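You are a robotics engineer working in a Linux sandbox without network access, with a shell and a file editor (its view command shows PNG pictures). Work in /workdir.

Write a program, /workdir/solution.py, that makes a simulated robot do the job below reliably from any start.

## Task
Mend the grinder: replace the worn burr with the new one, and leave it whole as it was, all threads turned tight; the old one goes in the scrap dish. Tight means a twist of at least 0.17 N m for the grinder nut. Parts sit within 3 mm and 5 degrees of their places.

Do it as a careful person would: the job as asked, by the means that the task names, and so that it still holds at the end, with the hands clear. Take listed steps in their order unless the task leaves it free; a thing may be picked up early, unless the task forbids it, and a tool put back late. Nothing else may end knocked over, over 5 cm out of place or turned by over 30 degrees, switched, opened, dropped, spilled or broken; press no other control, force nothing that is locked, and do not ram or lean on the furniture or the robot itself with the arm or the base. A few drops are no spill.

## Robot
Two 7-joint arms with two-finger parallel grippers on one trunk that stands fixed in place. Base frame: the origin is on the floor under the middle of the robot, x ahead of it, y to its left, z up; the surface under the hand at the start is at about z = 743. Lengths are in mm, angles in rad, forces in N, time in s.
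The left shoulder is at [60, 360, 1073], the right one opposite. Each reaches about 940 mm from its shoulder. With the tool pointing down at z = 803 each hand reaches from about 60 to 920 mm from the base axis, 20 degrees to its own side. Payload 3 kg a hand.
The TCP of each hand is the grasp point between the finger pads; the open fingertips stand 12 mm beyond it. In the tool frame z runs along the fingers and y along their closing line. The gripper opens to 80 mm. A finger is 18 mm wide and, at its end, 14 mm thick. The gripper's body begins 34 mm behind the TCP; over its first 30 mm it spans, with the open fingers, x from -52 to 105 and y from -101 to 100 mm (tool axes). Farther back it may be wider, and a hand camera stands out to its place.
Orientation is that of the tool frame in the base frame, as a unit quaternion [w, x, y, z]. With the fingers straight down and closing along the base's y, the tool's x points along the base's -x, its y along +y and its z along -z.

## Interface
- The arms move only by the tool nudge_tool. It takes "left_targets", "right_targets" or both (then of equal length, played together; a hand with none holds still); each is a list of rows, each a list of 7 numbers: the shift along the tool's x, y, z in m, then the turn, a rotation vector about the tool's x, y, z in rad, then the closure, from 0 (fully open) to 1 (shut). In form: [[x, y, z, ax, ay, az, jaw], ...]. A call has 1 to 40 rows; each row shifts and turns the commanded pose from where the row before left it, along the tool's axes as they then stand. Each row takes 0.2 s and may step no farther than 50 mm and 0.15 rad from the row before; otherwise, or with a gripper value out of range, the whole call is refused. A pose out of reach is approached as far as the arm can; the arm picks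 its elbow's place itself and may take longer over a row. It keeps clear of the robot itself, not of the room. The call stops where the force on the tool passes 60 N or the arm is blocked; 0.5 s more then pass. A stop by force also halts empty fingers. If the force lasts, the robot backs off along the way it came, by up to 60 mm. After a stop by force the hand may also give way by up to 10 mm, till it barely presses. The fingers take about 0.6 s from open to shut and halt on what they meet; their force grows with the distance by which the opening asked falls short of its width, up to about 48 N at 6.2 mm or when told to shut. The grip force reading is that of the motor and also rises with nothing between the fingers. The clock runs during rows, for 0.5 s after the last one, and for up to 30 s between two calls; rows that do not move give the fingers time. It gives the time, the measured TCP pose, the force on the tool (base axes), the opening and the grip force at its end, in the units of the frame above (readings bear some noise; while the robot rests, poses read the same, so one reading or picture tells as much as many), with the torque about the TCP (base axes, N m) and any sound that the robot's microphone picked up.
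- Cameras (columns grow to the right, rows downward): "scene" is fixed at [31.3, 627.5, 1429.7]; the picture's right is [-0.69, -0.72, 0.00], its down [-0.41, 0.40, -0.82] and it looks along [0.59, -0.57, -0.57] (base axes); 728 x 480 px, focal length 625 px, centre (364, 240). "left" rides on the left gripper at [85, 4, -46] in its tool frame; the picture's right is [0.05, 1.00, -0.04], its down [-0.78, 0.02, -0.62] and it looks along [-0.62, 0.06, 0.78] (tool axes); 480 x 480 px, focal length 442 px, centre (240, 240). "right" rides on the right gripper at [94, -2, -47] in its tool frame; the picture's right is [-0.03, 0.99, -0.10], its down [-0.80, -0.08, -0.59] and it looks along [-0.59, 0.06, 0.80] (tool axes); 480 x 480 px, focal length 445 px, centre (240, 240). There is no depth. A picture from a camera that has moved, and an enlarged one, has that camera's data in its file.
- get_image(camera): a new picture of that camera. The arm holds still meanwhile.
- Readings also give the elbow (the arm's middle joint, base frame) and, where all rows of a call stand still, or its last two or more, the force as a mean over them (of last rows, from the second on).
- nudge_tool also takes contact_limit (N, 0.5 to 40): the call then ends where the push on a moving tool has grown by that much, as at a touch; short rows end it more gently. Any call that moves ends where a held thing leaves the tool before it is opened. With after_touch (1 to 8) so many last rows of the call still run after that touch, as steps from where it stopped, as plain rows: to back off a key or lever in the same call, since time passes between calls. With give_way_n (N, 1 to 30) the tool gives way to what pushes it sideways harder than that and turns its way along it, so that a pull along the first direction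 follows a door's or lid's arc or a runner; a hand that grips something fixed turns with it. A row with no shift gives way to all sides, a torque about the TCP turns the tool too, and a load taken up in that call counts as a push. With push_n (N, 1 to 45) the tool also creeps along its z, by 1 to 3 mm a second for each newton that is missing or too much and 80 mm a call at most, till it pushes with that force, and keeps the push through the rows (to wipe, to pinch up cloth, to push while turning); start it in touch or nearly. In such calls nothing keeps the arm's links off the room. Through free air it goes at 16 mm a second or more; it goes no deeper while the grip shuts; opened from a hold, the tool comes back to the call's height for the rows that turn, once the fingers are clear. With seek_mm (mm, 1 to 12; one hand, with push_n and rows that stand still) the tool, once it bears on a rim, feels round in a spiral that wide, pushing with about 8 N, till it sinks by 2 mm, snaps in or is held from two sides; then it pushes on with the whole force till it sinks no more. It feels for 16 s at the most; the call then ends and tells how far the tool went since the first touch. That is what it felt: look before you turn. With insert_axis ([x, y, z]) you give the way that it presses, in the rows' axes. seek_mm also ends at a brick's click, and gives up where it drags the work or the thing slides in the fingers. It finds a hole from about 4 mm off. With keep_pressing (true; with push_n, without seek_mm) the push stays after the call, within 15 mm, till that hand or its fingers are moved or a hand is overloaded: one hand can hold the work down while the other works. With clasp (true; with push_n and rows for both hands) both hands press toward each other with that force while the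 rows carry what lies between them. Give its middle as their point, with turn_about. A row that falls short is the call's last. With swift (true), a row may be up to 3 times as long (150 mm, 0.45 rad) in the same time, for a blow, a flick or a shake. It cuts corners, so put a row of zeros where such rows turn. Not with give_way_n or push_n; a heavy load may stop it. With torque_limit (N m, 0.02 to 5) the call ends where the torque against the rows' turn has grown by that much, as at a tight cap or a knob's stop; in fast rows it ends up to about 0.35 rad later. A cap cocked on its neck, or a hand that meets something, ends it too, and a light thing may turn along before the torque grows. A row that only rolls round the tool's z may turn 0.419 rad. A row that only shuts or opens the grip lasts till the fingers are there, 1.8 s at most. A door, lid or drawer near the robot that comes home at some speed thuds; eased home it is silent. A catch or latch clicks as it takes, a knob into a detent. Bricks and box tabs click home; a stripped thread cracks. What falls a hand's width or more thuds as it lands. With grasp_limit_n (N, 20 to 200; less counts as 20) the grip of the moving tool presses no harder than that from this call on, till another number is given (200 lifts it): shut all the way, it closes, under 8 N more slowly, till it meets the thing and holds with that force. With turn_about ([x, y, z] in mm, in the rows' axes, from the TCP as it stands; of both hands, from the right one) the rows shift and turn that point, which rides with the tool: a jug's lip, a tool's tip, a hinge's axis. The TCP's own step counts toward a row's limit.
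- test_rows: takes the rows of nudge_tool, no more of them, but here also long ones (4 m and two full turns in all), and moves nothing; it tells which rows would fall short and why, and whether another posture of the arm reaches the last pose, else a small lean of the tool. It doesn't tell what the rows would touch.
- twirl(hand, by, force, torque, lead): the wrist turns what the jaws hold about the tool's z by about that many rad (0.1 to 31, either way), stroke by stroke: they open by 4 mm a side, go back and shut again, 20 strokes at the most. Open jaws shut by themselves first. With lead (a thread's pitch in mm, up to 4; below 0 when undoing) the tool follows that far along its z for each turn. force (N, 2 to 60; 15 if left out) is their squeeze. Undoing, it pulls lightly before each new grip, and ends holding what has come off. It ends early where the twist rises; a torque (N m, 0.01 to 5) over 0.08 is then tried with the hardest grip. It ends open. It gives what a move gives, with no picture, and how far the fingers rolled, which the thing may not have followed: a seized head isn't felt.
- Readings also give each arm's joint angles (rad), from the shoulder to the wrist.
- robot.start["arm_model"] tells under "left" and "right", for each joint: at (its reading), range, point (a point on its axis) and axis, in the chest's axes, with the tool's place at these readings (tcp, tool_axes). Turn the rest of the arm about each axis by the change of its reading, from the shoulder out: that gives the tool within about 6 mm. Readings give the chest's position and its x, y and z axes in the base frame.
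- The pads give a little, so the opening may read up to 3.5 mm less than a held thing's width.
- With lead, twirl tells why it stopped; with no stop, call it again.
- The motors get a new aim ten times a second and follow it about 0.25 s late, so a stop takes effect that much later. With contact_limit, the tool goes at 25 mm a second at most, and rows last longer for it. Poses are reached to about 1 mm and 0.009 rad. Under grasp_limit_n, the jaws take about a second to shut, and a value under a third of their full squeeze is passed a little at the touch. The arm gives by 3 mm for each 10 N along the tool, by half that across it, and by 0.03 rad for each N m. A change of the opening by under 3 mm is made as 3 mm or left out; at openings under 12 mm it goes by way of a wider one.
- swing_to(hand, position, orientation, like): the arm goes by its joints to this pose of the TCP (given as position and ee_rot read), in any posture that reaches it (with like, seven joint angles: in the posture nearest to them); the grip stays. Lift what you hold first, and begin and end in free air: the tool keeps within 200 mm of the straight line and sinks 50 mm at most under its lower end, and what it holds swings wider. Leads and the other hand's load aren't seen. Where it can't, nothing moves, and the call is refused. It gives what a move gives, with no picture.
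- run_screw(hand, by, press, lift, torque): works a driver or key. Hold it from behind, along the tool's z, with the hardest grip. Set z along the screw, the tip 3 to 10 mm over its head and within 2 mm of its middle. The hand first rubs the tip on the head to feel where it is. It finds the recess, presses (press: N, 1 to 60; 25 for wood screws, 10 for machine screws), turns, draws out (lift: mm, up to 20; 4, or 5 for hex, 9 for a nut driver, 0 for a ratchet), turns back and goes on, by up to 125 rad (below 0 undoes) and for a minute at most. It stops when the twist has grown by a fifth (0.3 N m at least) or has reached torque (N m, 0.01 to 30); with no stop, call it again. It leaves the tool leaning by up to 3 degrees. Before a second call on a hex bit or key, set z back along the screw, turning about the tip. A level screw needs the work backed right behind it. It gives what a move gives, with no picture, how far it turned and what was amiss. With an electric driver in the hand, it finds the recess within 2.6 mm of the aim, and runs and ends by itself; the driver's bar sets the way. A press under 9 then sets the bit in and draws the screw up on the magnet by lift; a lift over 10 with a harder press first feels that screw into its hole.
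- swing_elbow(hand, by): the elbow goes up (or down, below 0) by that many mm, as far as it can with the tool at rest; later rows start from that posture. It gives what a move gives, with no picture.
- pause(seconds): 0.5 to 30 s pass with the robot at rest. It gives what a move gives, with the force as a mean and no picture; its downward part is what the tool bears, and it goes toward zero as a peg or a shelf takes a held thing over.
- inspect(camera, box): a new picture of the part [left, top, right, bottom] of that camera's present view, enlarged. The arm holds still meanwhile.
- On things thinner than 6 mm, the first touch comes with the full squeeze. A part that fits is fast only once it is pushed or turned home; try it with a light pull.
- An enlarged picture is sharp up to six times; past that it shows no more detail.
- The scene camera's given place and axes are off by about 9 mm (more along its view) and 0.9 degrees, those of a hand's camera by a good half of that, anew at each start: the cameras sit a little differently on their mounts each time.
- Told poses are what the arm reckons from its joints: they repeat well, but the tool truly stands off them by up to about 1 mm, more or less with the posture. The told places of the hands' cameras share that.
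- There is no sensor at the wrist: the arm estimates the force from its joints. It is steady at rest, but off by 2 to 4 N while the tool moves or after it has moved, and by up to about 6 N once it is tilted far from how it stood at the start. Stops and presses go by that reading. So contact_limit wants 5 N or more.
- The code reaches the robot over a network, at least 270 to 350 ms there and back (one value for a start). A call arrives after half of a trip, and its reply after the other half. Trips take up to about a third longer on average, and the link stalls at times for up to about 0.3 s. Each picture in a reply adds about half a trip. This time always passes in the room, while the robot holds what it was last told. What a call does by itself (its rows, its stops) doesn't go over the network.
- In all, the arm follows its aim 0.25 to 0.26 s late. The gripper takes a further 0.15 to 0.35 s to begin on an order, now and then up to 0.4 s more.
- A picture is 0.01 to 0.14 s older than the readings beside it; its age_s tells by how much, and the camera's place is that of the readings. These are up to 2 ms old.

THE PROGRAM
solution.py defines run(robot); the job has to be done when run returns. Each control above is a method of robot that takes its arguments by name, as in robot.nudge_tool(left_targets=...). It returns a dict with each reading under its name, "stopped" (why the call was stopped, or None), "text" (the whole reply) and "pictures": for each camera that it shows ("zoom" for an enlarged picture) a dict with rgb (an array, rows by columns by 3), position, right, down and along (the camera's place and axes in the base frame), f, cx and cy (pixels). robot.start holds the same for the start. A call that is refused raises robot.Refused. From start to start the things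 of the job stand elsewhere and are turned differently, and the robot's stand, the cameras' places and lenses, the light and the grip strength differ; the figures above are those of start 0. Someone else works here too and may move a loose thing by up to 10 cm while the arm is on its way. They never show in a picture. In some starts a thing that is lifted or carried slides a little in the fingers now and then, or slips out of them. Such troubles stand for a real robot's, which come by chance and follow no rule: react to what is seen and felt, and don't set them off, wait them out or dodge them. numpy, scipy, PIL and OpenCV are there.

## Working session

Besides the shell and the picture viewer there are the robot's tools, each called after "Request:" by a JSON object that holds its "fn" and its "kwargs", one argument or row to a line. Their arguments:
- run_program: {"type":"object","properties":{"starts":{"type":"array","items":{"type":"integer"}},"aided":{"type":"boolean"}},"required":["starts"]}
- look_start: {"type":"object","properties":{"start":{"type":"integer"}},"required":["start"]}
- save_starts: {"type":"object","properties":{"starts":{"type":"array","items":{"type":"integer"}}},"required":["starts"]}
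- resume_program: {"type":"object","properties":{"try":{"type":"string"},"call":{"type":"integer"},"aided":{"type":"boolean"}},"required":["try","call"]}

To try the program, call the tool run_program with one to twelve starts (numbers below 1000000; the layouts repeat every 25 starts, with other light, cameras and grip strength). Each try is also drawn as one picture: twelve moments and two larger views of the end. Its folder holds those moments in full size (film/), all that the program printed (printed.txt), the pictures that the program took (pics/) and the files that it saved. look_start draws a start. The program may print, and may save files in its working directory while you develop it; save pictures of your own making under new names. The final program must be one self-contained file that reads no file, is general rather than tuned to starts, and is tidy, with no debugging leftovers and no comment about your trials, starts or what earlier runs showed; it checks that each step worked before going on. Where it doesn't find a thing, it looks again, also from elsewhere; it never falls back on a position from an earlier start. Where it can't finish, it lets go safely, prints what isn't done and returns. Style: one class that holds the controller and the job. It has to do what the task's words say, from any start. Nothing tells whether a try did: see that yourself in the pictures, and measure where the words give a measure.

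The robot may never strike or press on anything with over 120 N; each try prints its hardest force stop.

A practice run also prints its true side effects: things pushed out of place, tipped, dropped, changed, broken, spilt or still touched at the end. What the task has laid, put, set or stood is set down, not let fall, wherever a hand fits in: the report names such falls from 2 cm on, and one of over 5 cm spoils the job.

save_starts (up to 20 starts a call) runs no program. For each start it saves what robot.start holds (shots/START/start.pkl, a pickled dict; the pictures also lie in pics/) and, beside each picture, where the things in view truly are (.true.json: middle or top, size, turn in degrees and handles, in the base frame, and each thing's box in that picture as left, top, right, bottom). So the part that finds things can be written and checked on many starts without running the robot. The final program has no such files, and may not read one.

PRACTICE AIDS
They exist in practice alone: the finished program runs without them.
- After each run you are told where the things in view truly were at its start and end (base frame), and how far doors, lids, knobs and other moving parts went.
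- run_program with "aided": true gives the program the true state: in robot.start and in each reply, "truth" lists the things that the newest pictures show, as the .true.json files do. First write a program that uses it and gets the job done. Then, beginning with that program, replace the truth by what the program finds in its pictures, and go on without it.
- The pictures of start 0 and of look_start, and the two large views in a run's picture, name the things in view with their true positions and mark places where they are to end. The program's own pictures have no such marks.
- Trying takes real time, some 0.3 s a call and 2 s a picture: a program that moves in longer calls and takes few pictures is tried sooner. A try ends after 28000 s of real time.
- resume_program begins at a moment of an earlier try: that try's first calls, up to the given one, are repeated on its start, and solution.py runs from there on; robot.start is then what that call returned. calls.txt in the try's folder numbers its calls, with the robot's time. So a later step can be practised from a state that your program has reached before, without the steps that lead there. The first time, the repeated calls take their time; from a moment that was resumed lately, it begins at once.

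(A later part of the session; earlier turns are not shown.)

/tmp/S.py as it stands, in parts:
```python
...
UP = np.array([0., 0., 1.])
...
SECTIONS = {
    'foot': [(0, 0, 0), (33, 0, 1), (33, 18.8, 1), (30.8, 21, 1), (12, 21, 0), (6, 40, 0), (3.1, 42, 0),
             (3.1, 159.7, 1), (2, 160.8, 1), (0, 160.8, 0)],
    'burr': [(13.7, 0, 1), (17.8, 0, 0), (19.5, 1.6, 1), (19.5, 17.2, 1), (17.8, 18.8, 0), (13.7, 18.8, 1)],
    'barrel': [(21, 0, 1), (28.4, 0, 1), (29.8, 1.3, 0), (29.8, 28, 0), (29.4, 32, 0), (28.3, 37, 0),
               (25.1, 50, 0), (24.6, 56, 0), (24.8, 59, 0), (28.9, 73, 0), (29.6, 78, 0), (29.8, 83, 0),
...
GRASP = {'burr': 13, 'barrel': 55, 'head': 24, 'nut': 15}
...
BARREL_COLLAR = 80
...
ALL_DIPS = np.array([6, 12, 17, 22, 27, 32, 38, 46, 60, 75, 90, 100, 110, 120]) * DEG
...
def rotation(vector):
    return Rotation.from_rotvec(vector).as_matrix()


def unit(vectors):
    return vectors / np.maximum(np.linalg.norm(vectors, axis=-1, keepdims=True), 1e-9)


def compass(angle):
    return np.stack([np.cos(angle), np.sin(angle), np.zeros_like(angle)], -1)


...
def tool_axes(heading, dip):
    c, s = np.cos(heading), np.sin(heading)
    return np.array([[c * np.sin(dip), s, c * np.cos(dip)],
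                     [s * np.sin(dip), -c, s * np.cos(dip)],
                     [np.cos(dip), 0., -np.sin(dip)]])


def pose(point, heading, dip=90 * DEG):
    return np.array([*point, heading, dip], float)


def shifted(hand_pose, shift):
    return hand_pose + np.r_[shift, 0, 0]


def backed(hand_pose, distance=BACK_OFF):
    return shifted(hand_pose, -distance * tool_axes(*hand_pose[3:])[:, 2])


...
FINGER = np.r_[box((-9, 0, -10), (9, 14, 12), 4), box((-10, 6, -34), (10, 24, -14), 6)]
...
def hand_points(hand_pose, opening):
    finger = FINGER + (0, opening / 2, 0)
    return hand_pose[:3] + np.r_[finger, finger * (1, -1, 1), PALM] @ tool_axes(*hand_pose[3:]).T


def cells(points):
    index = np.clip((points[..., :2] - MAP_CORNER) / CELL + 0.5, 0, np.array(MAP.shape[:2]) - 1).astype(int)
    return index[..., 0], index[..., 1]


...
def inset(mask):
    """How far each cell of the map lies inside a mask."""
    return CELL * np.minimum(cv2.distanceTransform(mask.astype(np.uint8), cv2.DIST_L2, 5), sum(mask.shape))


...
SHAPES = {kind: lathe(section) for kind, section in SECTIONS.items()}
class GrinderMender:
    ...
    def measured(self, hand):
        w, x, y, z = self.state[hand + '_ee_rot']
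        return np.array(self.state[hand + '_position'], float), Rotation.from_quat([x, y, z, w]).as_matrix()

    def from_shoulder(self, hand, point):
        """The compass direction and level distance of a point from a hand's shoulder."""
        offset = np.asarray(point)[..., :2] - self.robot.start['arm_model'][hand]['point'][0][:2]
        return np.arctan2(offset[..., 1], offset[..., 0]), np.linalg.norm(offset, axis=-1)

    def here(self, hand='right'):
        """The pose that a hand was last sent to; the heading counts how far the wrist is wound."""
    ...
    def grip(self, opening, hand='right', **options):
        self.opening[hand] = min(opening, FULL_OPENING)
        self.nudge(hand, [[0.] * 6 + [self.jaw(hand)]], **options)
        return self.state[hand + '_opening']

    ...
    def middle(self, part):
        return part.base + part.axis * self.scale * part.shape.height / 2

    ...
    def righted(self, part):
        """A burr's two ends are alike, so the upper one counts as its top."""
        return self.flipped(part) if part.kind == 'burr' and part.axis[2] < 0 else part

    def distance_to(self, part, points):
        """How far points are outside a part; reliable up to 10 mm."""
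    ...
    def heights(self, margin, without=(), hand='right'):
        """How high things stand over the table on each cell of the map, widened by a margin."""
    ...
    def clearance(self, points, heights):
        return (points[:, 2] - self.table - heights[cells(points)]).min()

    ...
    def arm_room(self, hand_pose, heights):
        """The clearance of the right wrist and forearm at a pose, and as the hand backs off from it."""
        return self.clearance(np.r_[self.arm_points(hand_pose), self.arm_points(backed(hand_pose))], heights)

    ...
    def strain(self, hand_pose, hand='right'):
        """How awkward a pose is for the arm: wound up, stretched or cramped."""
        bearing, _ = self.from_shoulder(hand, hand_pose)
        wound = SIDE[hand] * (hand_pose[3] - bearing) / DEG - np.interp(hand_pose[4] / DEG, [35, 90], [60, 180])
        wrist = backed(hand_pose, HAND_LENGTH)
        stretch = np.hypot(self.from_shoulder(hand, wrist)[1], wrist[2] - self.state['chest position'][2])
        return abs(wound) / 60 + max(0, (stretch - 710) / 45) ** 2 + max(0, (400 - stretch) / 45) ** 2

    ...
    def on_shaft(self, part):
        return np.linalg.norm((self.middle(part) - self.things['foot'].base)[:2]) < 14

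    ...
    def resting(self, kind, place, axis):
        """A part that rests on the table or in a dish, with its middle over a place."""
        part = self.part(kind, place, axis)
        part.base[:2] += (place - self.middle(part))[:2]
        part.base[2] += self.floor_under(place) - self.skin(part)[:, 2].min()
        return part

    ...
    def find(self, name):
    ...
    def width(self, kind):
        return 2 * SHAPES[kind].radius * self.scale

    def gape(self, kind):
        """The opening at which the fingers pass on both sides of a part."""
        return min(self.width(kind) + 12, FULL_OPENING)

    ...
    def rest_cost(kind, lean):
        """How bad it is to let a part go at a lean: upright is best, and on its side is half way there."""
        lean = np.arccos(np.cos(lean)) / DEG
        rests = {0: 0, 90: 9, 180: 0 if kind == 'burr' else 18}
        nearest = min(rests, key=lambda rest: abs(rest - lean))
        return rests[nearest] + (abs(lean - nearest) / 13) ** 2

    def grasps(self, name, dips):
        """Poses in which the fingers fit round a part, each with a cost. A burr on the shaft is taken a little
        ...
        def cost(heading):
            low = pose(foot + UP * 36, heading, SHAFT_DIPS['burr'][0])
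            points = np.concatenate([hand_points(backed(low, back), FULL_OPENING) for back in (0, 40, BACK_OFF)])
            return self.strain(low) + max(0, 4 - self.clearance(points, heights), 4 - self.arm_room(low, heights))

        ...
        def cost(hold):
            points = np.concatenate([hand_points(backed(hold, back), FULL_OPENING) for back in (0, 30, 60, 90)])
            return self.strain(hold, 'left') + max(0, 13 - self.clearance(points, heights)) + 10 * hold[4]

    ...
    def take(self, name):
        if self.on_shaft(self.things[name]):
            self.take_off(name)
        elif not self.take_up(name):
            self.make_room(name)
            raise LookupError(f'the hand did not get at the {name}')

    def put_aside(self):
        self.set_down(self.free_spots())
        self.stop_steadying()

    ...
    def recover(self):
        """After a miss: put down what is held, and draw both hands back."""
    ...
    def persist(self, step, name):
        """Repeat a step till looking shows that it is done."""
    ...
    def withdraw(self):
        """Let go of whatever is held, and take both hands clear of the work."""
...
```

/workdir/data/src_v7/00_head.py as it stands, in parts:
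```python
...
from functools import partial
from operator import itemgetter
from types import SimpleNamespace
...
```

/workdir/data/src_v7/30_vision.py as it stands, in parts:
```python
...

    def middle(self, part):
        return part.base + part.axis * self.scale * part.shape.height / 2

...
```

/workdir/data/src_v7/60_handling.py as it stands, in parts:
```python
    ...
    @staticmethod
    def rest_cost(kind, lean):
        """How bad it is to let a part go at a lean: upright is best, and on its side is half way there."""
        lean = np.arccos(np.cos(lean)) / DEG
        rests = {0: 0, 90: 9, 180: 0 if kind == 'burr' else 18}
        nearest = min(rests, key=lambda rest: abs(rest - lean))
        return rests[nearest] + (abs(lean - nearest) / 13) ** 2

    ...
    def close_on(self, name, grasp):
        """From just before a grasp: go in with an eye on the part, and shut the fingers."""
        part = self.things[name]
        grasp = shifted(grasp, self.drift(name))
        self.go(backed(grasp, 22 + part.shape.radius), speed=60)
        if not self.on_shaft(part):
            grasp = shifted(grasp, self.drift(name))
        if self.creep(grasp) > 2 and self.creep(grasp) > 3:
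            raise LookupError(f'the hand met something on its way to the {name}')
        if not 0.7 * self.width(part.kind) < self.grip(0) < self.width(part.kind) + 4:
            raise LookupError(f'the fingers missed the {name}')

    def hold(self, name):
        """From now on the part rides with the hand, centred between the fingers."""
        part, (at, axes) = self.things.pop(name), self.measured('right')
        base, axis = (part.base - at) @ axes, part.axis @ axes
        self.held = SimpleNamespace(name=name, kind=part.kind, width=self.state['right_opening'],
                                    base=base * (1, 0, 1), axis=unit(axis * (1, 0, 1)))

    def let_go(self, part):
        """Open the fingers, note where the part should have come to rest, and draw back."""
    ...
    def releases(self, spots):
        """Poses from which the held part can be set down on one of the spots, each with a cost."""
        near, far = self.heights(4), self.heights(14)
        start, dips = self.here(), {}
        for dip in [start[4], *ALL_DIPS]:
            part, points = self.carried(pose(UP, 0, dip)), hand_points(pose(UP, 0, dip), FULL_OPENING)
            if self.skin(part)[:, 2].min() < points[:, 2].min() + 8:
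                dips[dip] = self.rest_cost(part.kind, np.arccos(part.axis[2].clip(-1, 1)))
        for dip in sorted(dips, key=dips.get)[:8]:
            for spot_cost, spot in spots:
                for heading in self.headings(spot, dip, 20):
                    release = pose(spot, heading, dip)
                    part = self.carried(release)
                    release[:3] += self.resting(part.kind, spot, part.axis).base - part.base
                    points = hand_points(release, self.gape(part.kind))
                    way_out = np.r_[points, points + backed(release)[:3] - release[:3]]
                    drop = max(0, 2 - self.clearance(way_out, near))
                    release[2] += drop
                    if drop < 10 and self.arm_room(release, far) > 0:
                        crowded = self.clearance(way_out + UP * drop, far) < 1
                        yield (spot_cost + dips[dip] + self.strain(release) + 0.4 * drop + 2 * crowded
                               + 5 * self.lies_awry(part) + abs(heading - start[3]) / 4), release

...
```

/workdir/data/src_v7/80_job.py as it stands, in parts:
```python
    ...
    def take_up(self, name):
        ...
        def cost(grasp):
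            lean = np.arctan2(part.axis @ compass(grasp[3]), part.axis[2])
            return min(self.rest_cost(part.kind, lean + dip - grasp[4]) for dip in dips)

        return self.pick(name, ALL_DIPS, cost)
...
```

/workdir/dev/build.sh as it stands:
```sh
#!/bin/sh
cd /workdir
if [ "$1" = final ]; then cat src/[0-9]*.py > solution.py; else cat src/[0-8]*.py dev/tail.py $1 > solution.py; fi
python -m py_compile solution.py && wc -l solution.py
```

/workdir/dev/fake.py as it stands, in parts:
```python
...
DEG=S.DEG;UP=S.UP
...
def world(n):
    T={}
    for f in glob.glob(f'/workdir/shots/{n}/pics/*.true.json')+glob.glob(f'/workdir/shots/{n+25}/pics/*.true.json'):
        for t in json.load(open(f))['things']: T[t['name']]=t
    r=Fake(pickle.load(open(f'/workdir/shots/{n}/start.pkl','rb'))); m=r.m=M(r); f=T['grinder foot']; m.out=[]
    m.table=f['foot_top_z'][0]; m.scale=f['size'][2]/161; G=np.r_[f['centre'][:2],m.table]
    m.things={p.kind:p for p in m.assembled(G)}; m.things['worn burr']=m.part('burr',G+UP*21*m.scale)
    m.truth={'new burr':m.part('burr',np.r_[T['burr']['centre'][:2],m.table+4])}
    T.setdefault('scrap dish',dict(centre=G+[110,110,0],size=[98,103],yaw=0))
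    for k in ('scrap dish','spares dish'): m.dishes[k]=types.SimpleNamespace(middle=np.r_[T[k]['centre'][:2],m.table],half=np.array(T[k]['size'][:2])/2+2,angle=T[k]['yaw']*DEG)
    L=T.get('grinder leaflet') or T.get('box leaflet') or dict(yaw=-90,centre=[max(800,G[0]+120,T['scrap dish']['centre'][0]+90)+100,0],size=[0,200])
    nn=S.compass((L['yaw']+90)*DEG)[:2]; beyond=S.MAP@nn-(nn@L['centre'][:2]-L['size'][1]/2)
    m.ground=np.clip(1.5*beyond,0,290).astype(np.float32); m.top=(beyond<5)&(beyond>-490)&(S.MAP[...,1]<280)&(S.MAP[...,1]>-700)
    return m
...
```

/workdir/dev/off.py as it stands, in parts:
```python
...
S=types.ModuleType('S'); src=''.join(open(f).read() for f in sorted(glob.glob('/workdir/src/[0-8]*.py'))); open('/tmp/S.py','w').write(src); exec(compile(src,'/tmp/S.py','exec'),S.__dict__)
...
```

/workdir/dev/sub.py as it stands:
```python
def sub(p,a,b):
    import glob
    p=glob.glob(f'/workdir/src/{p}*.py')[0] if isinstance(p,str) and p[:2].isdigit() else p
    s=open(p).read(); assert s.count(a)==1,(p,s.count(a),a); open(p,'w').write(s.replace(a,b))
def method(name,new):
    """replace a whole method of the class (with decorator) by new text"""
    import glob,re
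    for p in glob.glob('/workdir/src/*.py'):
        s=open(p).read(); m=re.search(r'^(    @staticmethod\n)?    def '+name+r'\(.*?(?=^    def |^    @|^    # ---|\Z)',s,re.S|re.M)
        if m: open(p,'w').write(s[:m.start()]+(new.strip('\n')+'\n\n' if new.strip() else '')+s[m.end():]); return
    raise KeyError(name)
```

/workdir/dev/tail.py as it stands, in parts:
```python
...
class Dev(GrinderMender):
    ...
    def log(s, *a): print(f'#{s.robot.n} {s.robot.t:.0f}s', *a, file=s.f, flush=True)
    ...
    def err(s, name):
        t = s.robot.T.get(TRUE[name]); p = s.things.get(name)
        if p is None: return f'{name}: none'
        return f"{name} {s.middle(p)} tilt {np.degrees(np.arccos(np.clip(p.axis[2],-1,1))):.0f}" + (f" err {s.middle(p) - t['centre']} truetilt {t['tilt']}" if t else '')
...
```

```bash
cd /workdir && cat > dev/cover.py <<'EOF'
"""share of dropped parts that the planner can get at"""
from fake import *
from collections import defaultdict
def reachable(m,g):
    w=S.backed(g,S.HAND_LENGTH); return np.hypot(m.from_shoulder('right',w)[1],w[2]-1073)<772
def options(m,name): return [g for c,g in m.grasps(name,S.ALL_DIPS) if reachable(m,g)]
if sys.argv[1]=='139':
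    m=world(14); print(m.things['foot'].base)
    way=S.unit(np.array([687-716,-227+100,0.]))
    for off in (-20,-10,0,10,20):
        ax=S.rotation(UP*(90+off)*DEG)@way
        m.things['nut']=m.resting('nut',np.array([684,-224,m.table]),ax)
        G=sorted(m.grasps('nut',S.ALL_DIPS),key=S.RATING); print(off,len(G),[(round(c,1),(g[3:]/DEG).round(),reachable(m,g)) for c,g in G[:5]])
else:
    rng=np.random.default_rng(1); R=defaultdict(list)
    for n in range(25):
        w=world(n); full=dict(w.things)
        for name,gone in (('nut',[]),('head',['nut']),('barrel',['nut','head']),('worn burr',['nut','head','barrel'])):
            kind=name.split()[-1]
            for lie in ('side','end'):
                for lo,hi in ((2,25),(25,60),(60,120)):
                    w.things={k:v for k,v in full.items() if k not in gone}
                    ax=S.compass(rng.uniform(0,6.28)) if lie=='side' else UP*rng.choice([-1,1])
                    r=33+max(S.SHAPES[kind].radius,S.SHAPES[kind].height/2*(lie=='side'))+rng.uniform(lo,hi)
                    p=w.things['foot'].base+r*S.compass(rng.uniform(0,6.28))
                    if S.inset(w.top)[S.cells(p)]<40: continue
                    w.things[name]=w.righted(w.resting(kind,p,ax))
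                    R[name,lie,lo].append(any(reachable(w,g) for c,g in w.grasps(name,S.ALL_DIPS[::-1])))
    for name in ('nut','head','barrel','worn burr'):
        print(name,*[f"{lie}: "+' '.join(f'{sum(R[name,lie,lo])}/{len(R[name,lie,lo])}' for lo in (2,25,60)) for lie in ('side','end')],sep='  |  ')
EOF
cd dev && python cover.py 139 && time python cover.py all
```

```text
[713. -97. 733.]
-20 5 [(np.float64(1.5), array([147.,  75.]), np.True_), (np.float64(2.2), array([147.,  60.]), np.True_), (np.float64(4.3), array([147.,  46.]), np.False_), (np.float64(4.4), array([327., 100.]), np.True_), (np.float64(4.6), array([327., 110.]), np.True_)]
-10 4 [(np.float64(2.3), array([157.,  75.]), np.True_), (np.float64(2.7), array([157.,  60.]), np.True_), (np.float64(4.8), array([337., 110.]), np.True_), (np.float64(5.4), array([157.,  46.]), np.False_)]
0 1 [(np.float64(7.4), array([167.,  46.]), np.False_)]
10 1 [(np.float64(2.8), array([177., 120.]), np.True_)]
20 2 [(np.float64(1.6), array([187., 120.]), np.True_), (np.float64(2.5), array([187., 110.]), np.True_)]Traceback (most recent call last):
  File "/workdir/dev/cover.py", line 17, in <module>
    w=world(n); full=dict(w.things)
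  File "/workdir/dev/fake.py", line 50, in world
    for k in ('scrap dish','spares dish'): m.dishes[k]=types.SimpleNamespace(middle=np.r_[T[k]['centre'][:2],m.table],half=np.array(T[k]['size'][:2])/2+2,angle=T[k]['yaw']*DEG)
                                                                                          ~^^^
KeyError: 'spares dish'

real	0m18.769s
user	0m18.250s
sys	0m0.624s
```

```bash
cd /workdir/dev && sed -i "s/^    T.setdefault('scrap dish',dict(centre=G+\[110,110,0\],size=\[98,103\],yaw=0))/&; T.setdefault('spares dish',dict(centre=T['burr']['centre'],size=[98,103],yaw=0))/" fake.py && time timeout 560 python cover.py all
```

```text
nut  |  side: 3/24 19/24 19/22  |  end: 12/24 24/25 21/23
head  |  side: 11/24 18/22 22/23  |  end: 25/25 24/24 23/24
barrel  |  side: 22/24 22/23 22/24  |  end: 24/24 23/23 23/23
worn burr  |  side: 13/25 21/24 23/23  |  end: 24/25 24/25 24/24
real	1m6.110s
user	1m4.801s
sys	0m1.344s
```

```bash
cd /workdir && cat > /tmp/e1.py <<'EOF'
import sys; sys.path.insert(0,'/workdir/dev')
from sub import *
method('grasps','''
    @staticmethod
    def crosswise(part, heading):
        """Whether fingers with that heading meet a part's two end faces instead of its sides."""
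        return abs(part.axis @ compass(heading + 90 * DEG)) > 0.7

    def grasps(self, name, dips):
        """Poses in which the fingers fit round a part, each with a cost. A burr on the shaft is taken a little
        short of its middle, which keeps the camera off the shaft; end faces are taken above their hole."""
        part = self.things[name]
        near, far = (self.heights(margin, [name]) for margin in (4, 14))
        on_end = abs(part.axis[2]) > np.cos(15 * DEG)
        slack = {'burr': 12, 'nut': 4}.get(part.kind, 8) if on_end else 8
        short = 3.5 * (part.kind == 'burr' and self.on_shaft(part))
        along = np.arctan2(part.axis[1], part.axis[0])
        ways = along + np.arange(-180, 720, 180 if part.kind == 'barrel' else STEP) * DEG
        for level, extra in [(GRASP[part.kind], 0)] + [(BARREL_COLLAR, 2.5)] * (part.kind == 'barrel'):
            point = part.base + part.axis * self.scale * (level if part.axis[2] > -0.5 else part.shape.height - level)
            for dip in dips:
                headings = self.headings(point, dip)
                for heading in headings if on_end else ways[(ways > headings[0]) & (ways < headings[-1])]:
                    grasp = pose(point - short * compass(heading), heading, dip)
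                    if self.crosswise(part, heading):
                        grasp[:3] = self.middle(part) + UP * SECTIONS[part.kind][0][0]
                    way_in = [hand_points(backed(grasp, back), self.gape(part.kind)) for back in (0, 7, 15, 40, 75)]
                    lift = max(0, 2.5 - self.clearance(np.concatenate(way_in), near))
                    palm = way_in[0][2 * len(FINGER):] + UP * lift
                    grasp[2] += lift
                    if lift <= slack and self.distance_to(part, palm).min() > 1.5 and self.arm_room(grasp, far) > 0:
                        crowded = self.clearance(palm, far) < 3
                        yield self.strain(grasp) + 0.25 * lift + crowded + extra, grasp
''')
EOF
python /tmp/e1.py && cd dev && sed -i 's/^from collections import defaultdict/&\nS.STEP=float(os.environ.get("STEP",90))/' cover.py && (STEP=90 python cover.py all > /tmp/c90 & STEP=22.5 python cover.py all > /tmp/c22; wait; cat /tmp/c90 /tmp/c22; STEP=90 python cover.py 139 | cut -c1-200)
```

```text
nut  |  side: 9/24 21/24 20/22  |  end: 12/24 24/25 21/23
head  |  side: 23/24 22/22 22/23  |  end: 25/25 24/24 23/24
barrel  |  side: 22/24 22/23 22/24  |  end: 24/24 23/23 23/23
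worn burr  |  side: 24/25 23/24 23/23  |  end: 24/25 24/25 24/24
nut  |  side: 13/24 24/24 21/22  |  end: 12/24 24/25 21/23
head  |  side: 23/24 22/22 23/23  |  end: 25/25 24/24 23/24
barrel  |  side: 22/24 22/23 22/24  |  end: 24/24 23/23 23/23
worn burr  |  side: 24/25 24/24 23/23  |  end: 24/25 24/25 24/24
[713. -97. 733.]
-20 12 [(np.float64(1.5), array([147.,  75.]), np.True_), (np.float64(1.5), array([237.,  90.]), np.True_), (np.float64(1.8), array([57., 38.]), np.True_), (np.float64(1.9), array([237., 100.]), np.Tr
-10 12 [(np.float64(1.6), array([67., 38.]), np.True_), (np.float64(1.7), array([247.,  90.]), np.True_), (np.float64(2.0), array([67., 46.]), np.True_), (np.float64(2.1), array([247., 100.]), np.True
0 9 [(np.float64(1.4), array([77., 38.]), np.True_), (np.float64(1.8), array([77., 46.]), np.True_), (np.float64(1.9), array([257.,  90.]), np.True_), (np.float64(2.2), array([257., 100.]), np.True_),
10 9 [(np.float64(1.6), array([87., 38.]), np.True_), (np.float64(1.7), array([87., 46.]), np.True_), (np.float64(2.0), array([267.,  90.]), np.True_), (np.float64(2.2), array([87., 60.]), np.True_), 
20 11 [(np.float64(1.5), array([97., 46.]), np.True_), (np.float64(1.6), array([187., 120.]), np.True_), (np.float64(1.7), array([97., 38.]), np.True_), (np.float64(2.0), array([97., 60.]), np.True_),
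```

```bash
cd /workdir && cat > /tmp/e2.py <<'EOF'
import sys; sys.path.insert(0,'/workdir/dev')
from sub import *
method('crosswise','''
    @staticmethod
    def squared(part, axes):
        """A part's axis, in the tool's axes, once the fingers have shut on its sides or else on its end faces."""
        axis = part.axis @ axes
        return unit(axis * ((0, 1, 0) if abs(axis[1]) > 0.7 else (1, 0, 1)))

    def pinches(self, part, level, dip):
        """Poses that have a part between the fingers, each with a cost. A burr on the shaft is taken a little
        short of its middle, which keeps the camera off the shaft. End faces are taken above their hole."""
        point = part.base + part.axis * self.scale * (level if part.axis[2] > -0.5 else part.shape.height - level)
        headings = self.headings(point, dip)
        if self.on_end(part):
            short = 3.5 * (part.kind == 'burr' and self.on_shaft(part))
            return [(0, pose(point - short * compass(heading), heading, dip)) for heading in headings]
        face = self.middle(part) + UP * SECTIONS[part.kind][0][0]
        along = np.arctan2(part.axis[1], part.axis[0])
        options = [(abs(skew) / 4, pose(face if turn % 180 else point, along + (turn + skew) * DEG, dip))
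                   for turn in range(-180, 720, 90) for skew in (-20, 0, 20)]
        return [option for option in options if headings[0] < option[1][3] < headings[-1]]
''')
method('grasps','''
    def grasps(self, name, dips):
        """The pinches for which the hand and the arm have room, each with a cost."""
        part = self.things[name]
        near, far = (self.heights(margin, [name]) for margin in (4, 14))
        slack = {'burr': 12, 'nut': 4}.get(part.kind, 8) if self.on_end(part) else 8
        levels = [(GRASP[part.kind], 0)] + [(BARREL_COLLAR, 2.5)] * (part.kind == 'barrel')
        for (level, extra), dip in product(levels, dips):
            for cost, grasp in self.pinches(part, level, dip):
                way_in = [hand_points(backed(grasp, back), self.gape(part.kind)) for back in (0, 7, 15, 40, 75)]
                lift = max(0, 2.5 - self.clearance(np.concatenate(way_in), near))
                hand, grasp = way_in[0] + UP * lift, shifted(grasp, UP * lift)
                if lift <= slack and self.distance_to(part, hand).min() > 1.5 and self.arm_room(grasp, far) > 0:
                    crowded = self.clearance(hand[2 * len(FINGER):], far) < 3
                    yield cost + extra + self.strain(grasp) + 0.25 * lift + crowded, grasp
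''')
sub('00','from operator import itemgetter','from itertools import product\nfrom operator import itemgetter')
sub('30','''    def middle(self, part):''','''    @staticmethod
    def on_end(part):
        return abs(part.axis[2]) > np.cos(15 * DEG)

    def middle(self, part):''')
sub('60','''        if not 0.7 * self.width(part.kind) < self.grip(0) < self.width(part.kind) + 4:
''','''        by_faces = self.squared(part, self.aim['right'][1])[1]
        span = part.shape.height * self.scale if by_faces else self.width(part.kind)
        if not 0.7 * span < self.grip(0) < span + 4:
''')
method('hold','''
    def hold(self, name):
        """From now on the part rides with the hand, centred between the fingers."""
        part, (at, axes) = self.things.pop(name), self.measured('right')
        middle, axis = (self.middle(part) - at) @ axes * (1, 0, 1), self.squared(part, axes)
        self.held = SimpleNamespace(name=name, kind=part.kind, width=self.state['right_opening'], axis=axis,
                                    base=middle - axis * part.shape.height * self.scale / 2)
''')
sub('80','''            lean = np.arctan2(part.axis @ compass(grasp[3]), part.axis[2])
            return min(self.rest_cost(part.kind, lean + dip - grasp[4]) for dip in dips)
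''','''            axis = self.squared(part, tool_axes(*grasp[3:]))
            return min(self.rest_cost(part.kind, tool_axes(0, dip) @ axis) for dip in dips)
''')
sub('60','''    def rest_cost(kind, lean):
        """How bad it is to let a part go at a lean: upright is best, and on its side is half way there."""
        lean = np.arccos(np.cos(lean)) / DEG
''','''    def rest_cost(kind, axis):
        """How bad it is to let a part go with that axis: upright is best, and on its side is half way there."""
        lean = np.arccos(axis[2].clip(-1, 1)) / DEG
''')
sub('60','self.rest_cost(part.kind, np.arccos(part.axis[2].clip(-1, 1)))','self.rest_cost(part.kind, part.axis)')
EOF
python /tmp/e2.py && cd dev && (python cover.py all > /tmp/c90 & python fake.py "[0,5,13,14,17]" > /tmp/f_new; wait; cat /tmp/c90; cut -c1-420 /tmp/f_new)
```

```text
nut  |  side: 13/24 23/24 22/22  |  end: 12/24 24/25 21/23
head  |  side: 23/24 22/22 22/23  |  end: 25/25 24/24 23/24
barrel  |  side: 24/24 23/23 22/24  |  end: 24/24 23/23 23/23
worn burr  |  side: 25/25 23/24 23/23  |  end: 24/25 24/25 24/24
The grinder is mended.
0 [401.  62.] sim 493 cpu 16 P nut h142 d90 z163 s0.6 | R [ 148 -162] h190 d90 z12 s0.2 t0 | P head h180 d90 z130 s0.0 | R [  88 -281] h190 d90 z21 s0.2 t0 | P barr h60 d10 z74 s0.0 | R [238 -72] h70 d10 z52 s0.2 t0 | P worn h60 d22 z36 s0.0 | R [147  69] h90 d46 z24 s0.2 t24 | P new  h245 d50 z21 s2.8 | P barr h60 d10 z54 s0.0 | P head h180 d90 z23 s0.0 | P nut h180 d90 z15 s0.0
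The grinder is mended.
5 [433.  46.] sim 490 cpu 15 P nut h162 d90 z157 s0.3 | R [ 147 -146] h190 d90 z12 s0.2 t0 | P head h180 d90 z125 s0.0 | R [  57 -236] h190 d90 z20 s0.2 t0 | P barr h60 d10 z71 s0.0 | R [ 117 -386] h70 d10 z50 s0.2 t0 | P worn h60 d22 z35 s0.0 | R [147  44] h70 d32 z21 s0.2 t10 | P new  h105 d44 z24 s0.5 | P barr h60 d10 z52 s0.0 | P head h180 d90 z23 s0.0 | P nut h180 d90 z14 s0.0
The grinder is mended.
13 [ 347. -161.] sim 515 cpu 14 P nut h138 d90 z165 s1.8 | R [ 173 -208] h190 d90 z12 s0.2 t0 | P head h180 d90 z131 s1.3 | R [173 -59] h190 d90 z22 s0.2 t0 | P barr h75 d10 z75 s0.2 | R [292  30] h70 d17 z55 s0.2 t7 | P worn h76 d22 z36 s0.3 | R [110 109] h70 d38 z26 s0.1 t16 | P new  h165 d38 z25 s1.6 | P barr h75 d10 z54 s0.2 | P head h180 d90 z24 s0.0 | P nut h180 d90 z15 s0.0
The grinder is mended.
14 [713. -97.] sim 533 cpu 16 P nut h217 d90 z161 s0.6 | R [-162 -122] h190 d90 z12 s0.2 t0 | P head h180 d90 z128 s0.0 | R [ -43 -243] h190 d90 z21 s0.2 t0 | P barr h60 d10 z73 s0.0 | R [-223 -243] h70 d10 z51 s0.2 t0 | P worn h60 d22 z36 s0.0 | R [-13 231] h30 d38 z22 s0.6 t16 | P new  h110 d50 z21 s0.3 | P barr h60 d10 z53 s0.0 | P head h180 d90 z23 s0.0 | P nut h180 d90 z14 s0.0
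The grinder is mended.
17 [ 554. -223.] sim 528 cpu 15 P nut h201 d90 z160 s0.3 | R [ 115 -176] h190 d90 z12 s0.2 t0 | P head h180 d90 z127 s0.0 | R [  -4 -236] h190 d90 z21 s0.2 t0 | P barr h60 d10 z73 s0.0 | R [ 116 -326] h70 d10 z51 s0.2 t0 | P worn h60 d22 z35 s0.0 | R [ 15 164] h110 d32 z26 s0.8 t10 | P new  h30 d26 z28 s0.5 | P barr h60 d10 z53 s0.0 | P head h180 d90 z23 s0.0 | P nut h180 d90 z14 s0.0
```

```bash
cd /workdir && cat dev/x_flip.py; cat dev/lg.py dev/odd.py; cp -r src /tmp/src_new && cp data/src_v7/*.py src/ && (cd dev; python fake.py "[0,5,13,14,17]" > /tmp/f_old); cp /tmp/src_new/*.py src/; diff <(sed 's/cpu [0-9]*//' /tmp/f_old) <(sed 's/cpu [0-9]*//' /tmp/f_new) && echo same
```

```text
def RESUME(m):
    D = []
    def pack(p):
        p = dict(p); p['rgb'] = cv2.imencode('.png', p['rgb'][..., ::-1])[1]; return p
    def photo(name):
        part = m.things[name]; mid = m.middle(part); pics = []; look = m.look
        def both():
            p = m.robot.get_image(camera='right')['pictures']['right']; v = m.digest(p)
            uv = m.project(v, m.skin(part))[0]; c = (uv.max(0) + uv.min(0)) / 2; h = max(40, np.ptp(uv, axis=0).max() / 2 + 12); c = np.clip(c, h, 480 - h)
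            z = m.robot.inspect(camera='right', box=[int(x) for x in (*(c - h), *(c + h))])['pictures']['zoom']; pics.append((pack(p), pack(z))); return v
        m.look = both
        for turns in ((120, 90), (240, 190)): m.look_at(mid, 170 + part.shape.height, turns, (85, 95, 70))
        m.look_at(mid, 200 + part.shape.height, (60, 45, 80), (5, 20))
        del m.look
        D.append(dict(name=name, base=part.base, axis=part.axis, truth=m.robot.T.get(TRUE[name]), pics=pics, call=m.robot.n)); pickle.dump(D, open('flip.pkl', 'wb'))
        m.log('PHOTO', m.err(name))
    def locate(name):
        axis = m.things[name].axis; part = m.find(name); t = m.robot.T[TRUE[name]]['tilt']
        if (part.axis @ axis if abs(t - 90) < 30 else part.axis[2] * (90 - t)) < 0: part.base, part.axis = 2 * m.middle(part) - part.base, -part.axis; m.log('FIXED')
        return part
    for step in [(m.prepare, 'new burr'), (m.lay_aside, 'nut'), (m.lay_aside, 'head'), (m.lay_aside, 'barrel')]: m.persist(*step)
    cost = GrinderMender.rest_cost
    for name in ['new burr', 'nut', 'head', 'barrel']:
        try:
            locate(name); photo(name)
            for sign in (-1, 1):
                m.rest_cost = lambda n, lean: cost(n, lean + np.pi * (sign < 0))
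                for _ in range(3):
                    m.take(name); m.put_aside(); part = locate(name)
                    if sign < 0 or name == 'new burr': photo(name)
                    if sign * part.axis[2] > 0.9: break
                    locate(name)
                m.log('RES', name, sign, m.err(name))
        except (LookupError, RuntimeError) as e:
            m.log('RES', name, 'FAILED', repr(e)); m.recover()
    m.withdraw()
import sys,re
# lg.py run [from to] [-v]: log digest
a=[x for x in sys.argv[1:] if x[0]!='-']; lo,hi=(int(a[1]),int(a[2])) if len(a)>1 else (0,1e9)
for l in open(f'/workdir/runs/{a[0]}/log.txt'):
    m=re.match(r'#(\d+)',l)
    if m and not lo<=int(m[1])<=hi: continue
    if ' . ' in l and '-v' not in sys.argv and 'STOP' not in l and 'heard' not in l: continue
    if 'spot_dishes' in l: continue
    l=re.sub(r'(?<=\d)\.0\b','',re.sub(r'\[ +','[',re.sub(r' +',' ',l.rstrip())))
    if '-j' not in sys.argv: l=re.sub(r' J \[.*?\]','',l)
    print(l.replace('stopped in ','').replace('the force on the tool changed by as much as was asked','force').replace('grinder ','').replace(' (right hand)','')[:210])
import sys,glob,re,collections,numpy as np
C=collections.defaultdict(list); F=collections.defaultdict(list); sp=[]
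for f in sorted(sum([glob.glob(f'/workdir/runs/{p}_*/log.txt') for p in sys.argv[1:]],[])):
    r=f.split('start')[1].split('/')[0]; step=''
    for l in open(f):
        if ' == ' in l: step=l.split('== ')[1].strip()
        m=re.match(r'#(\d+) \S+ +\. (\S+) ([rl]) .* F \[(.*?)\].* J \[.*?\](.*)',l)
        if m:
            t=re.sub(r'[\d.]+','N',m[5].strip()).replace('STOP stopped in row N (right hand): ','')[:150]
            if t and 'torque' not in t: C[(step,m[2],re.sub(r'; the comm.{0,28}','',t).replace('the force on the tool changed by as much as was asked','force')[:90])].append(f'{r}#{m[1]}')
            F[(step,m[2],m[3])].append((round(np.linalg.norm(np.array(m[4].split(),float))),f'{r}#{m[1]}'))
        m=re.match(r'#(\d+) \S+ +spot (\w+) (\S+) (\w+)',l)
        if m and float(m[3])<0.6: sp.append(f'{r}#{m[1]}:{m[4]}{m[3]}')
for k,v in C.items(): print(len(v),*k,v[:4])
print([(k,max(v)) for k,v in F.items() if max(v)[0]>13]); print(sp)
same
```

```bash
cd /workdir && cat > dev/x_cross.py <<'EOF'

def RESUME(m):
    for step in [(m.prepare, 'new burr'), (m.lay_aside, 'nut'), (m.lay_aside, 'head')]: m.persist(*step)
    pinches = m.pinches
    for name in ['nut', 'head', 'new burr']:
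        for want in (90, 70, 20):
            for attempt in range(4):
                try:
                    vars(m).pop('rest_cost', 0); vars(m).pop('pinches', 0)
                    part = m.find(name)
                    if m.on_end(part):
                        m.rest_cost = lambda k, a: (np.arcsin(abs(a[2]).clip(0, 1)) / DEG / 10) ** 2
                        m.take(name); m.put_aside(); continue
                    m.pinches = lambda p, l, d: [(c, g) for c, g in pinches(p, l, d) if abs(np.arcsin(min(1, abs(p.axis @ compass(g[3] + 90 * DEG)) / np.hypot(*p.axis[:2]))) / DEG - want) < 5]
                    m.log('RES before', name, want, m.err(name))
                    m.take(name); m.log('RES took', name, want, 'op', m.held.width, 'axis', m.held.axis, 'dip', m.here()[4] / DEG)
                    m.put_aside(); m.log('RES left', m.err(name)); break
                except (LookupError, RuntimeError) as e:
                    m.log('RES', name, want, 'FAILED', repr(e)); m.recover()
    vars(m).pop('rest_cost', 0); vars(m).pop('pinches', 0)
    for step in [(m.put_on, 'head'), (m.put_on, 'nut')]: m.persist(*step)
    m.withdraw()
EOF
dev/build.sh dev/x_cross.py
```

```text
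1620 solution.py
```

Request:
{"fn": "run_program", "kwargs": {
  "starts": [14,3,35,46],
  "aided": true
}}

```text
start 14: the program ran to its end; ended at 1285 s after 654 calls; force stops 0; side effects: none; picture: runs/047_start14/film.png
truly, at the start (base frame, mm): grinder foot middle [713.0, -97.0, 811.0], turned -3.0 degrees; burr middle [525.0, -7.0, 746.0], turned -18.0 degrees; grinder barrel middle [713.0, -97.0, 799.0], turned -3.0 degrees; grinder head middle [713.0, -97.0, 859.0], turned -3.0 degrees; grinder nut middle [713.0, -97.0, 887.0], turned -3.0 degrees; mill scrap top [699.0, 134.0, 737.0], turned -19.0 degrees; scrap dish middle [699.0, 134.0, 739.0], turned -19.0 degrees; spares dish middle [544.0, -27.0, 739.0], turned -36.0 degrees
truly, at the end (base frame, mm): grinder foot middle [713.0, -101.0, 811.0], turned -6.0 degrees; burr middle [855.0, -210.0, 752.0], turned 61.0 degrees; grinder barrel middle [713.0, -102.0, 799.0], turned -6.0 degrees; grinder head middle [713.0, -101.0, 859.0], turned 58.0 degrees; grinder nut middle [713.0, -101.0, 887.0], turned 62.0 degrees; mill scrap top [699.0, 134.0, 737.0], turned -19.0 degrees; spares dish middle [543.0, -27.0, 739.0], turned -36.0 degrees

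start 3: the program ran to its end; ended at 1162 s after 512 calls; force stops 0; side effects: none; picture: runs/047_start3/film.png
truly, at the start (base frame, mm): grinder foot middle [531.0, -129.0, 831.0], turned -122.0 degrees; burr middle [455.0, 15.0, 763.0], turned 172.0 degrees; grinder barrel middle [531.0, -129.0, 819.0], turned -122.0 degrees; grinder head middle [531.0, -129.0, 881.0], turned -122.0 degrees; grinder nut middle [531.0, -129.0, 911.0], turned -122.0 degrees; mill scrap top [695.0, -181.0, 753.0], turned -69.0 degrees
truly, at the end (base frame, mm): grinder foot middle [534.0, -133.0, 831.0], turned -123.0 degrees; burr middle [524.0, -518.0, 759.0], turned -38.0 degrees; grinder barrel middle [534.0, -134.0, 819.0], turned -123.0 degrees; grinder head middle [534.0, -134.0, 881.0], turned 180.0 degrees; grinder nut middle [534.0, -133.0, 911.0], turned -115.0 degrees; mill scrap top [695.0, -181.0, 753.0], turned -69.0 degrees; scrap dish middle [695.0, -181.0, 755.0], turned -69.0 degrees; spares dish middle [484.0, 18.0, 755.0], turned -106.0 degrees

start 35: the program ran to its end; ended at 1315 s after 584 calls; force stops 0; side effects: none; picture: runs/047_start35/film.png
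truly, at the start (base frame, mm): grinder foot middle [501.0, 32.0, 825.0], turned -81.0 degrees; burr middle [401.0, 138.0, 760.0], turned -119.0 degrees; grinder barrel middle [501.0, 32.0, 813.0], turned -81.0 degrees; grinder head middle [501.0, 32.0, 873.0], turned -81.0 degrees; grinder nut middle [501.0, 32.0, 903.0], turned -163.0 degrees; mill scrap top [558.0, 224.0, 750.0], turned 105.0 degrees; scrap dish middle [558.0, 224.0, 752.0], turned 105.0 degrees; spares dish middle [424.0, 132.0, 752.0], turned -66.0 degrees
truly, at the end (base frame, mm): grinder foot middle [503.0, 29.0, 825.0], turned -82.0 degrees; burr middle [670.0, -40.0, 756.0], turned -87.0 degrees; grinder barrel middle [503.0, 28.0, 813.0], turned -83.0 degrees; grinder head middle [503.0, 28.0, 873.0], turned -28.0 degrees; grinder nut middle [503.0, 29.0, 902.0], turned -89.0 degrees; mill scrap top [558.0, 224.0, 750.0], turned 105.0 degrees; spares dish middle [424.0, 132.0, 752.0], turned -66.0 degrees; scrap dish middle [558.0, 224.0, 752.0], turned 105.0 degrees

start 46: the program ran to its end; ended at 1090 s after 473 calls; force stops 0; side effects: none; picture: runs/047_start46/film.png
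truly, at the start (base frame, mm): grinder foot middle [598.0, -31.0, 829.0], turned -97.0 degrees; burr middle [678.0, 139.0, 759.0], turned -107.0 degrees; grinder barrel middle [598.0, -31.0, 817.0], turned -97.0 degrees; grinder head middle [598.0, -31.0, 881.0], turned -97.0 degrees; grinder nut middle [598.0, -31.0, 912.0], turned -135.0 degrees; mill scrap top [711.0, -96.0, 749.0], turned -50.0 degrees; spares dish middle [687.0, 123.0, 751.0], turned -77.0 degrees
truly, at the end (base frame, mm): grinder foot middle [599.0, -33.0, 829.0], turned -95.0 degrees; burr middle [855.0, -311.0, 755.0], turned -166.0 degrees; grinder barrel middle [599.0, -33.0, 817.0], turned -94.0 degrees; grinder head middle [598.0, -34.0, 881.0], turned -55.0 degrees; grinder nut middle [599.0, -33.0, 911.0], turned -134.0 degrees; mill scrap top [711.0, -96.0, 749.0], turned -50.0 degrees; scrap dish middle [711.0, -96.0, 751.0], turned -50.0 degrees
```

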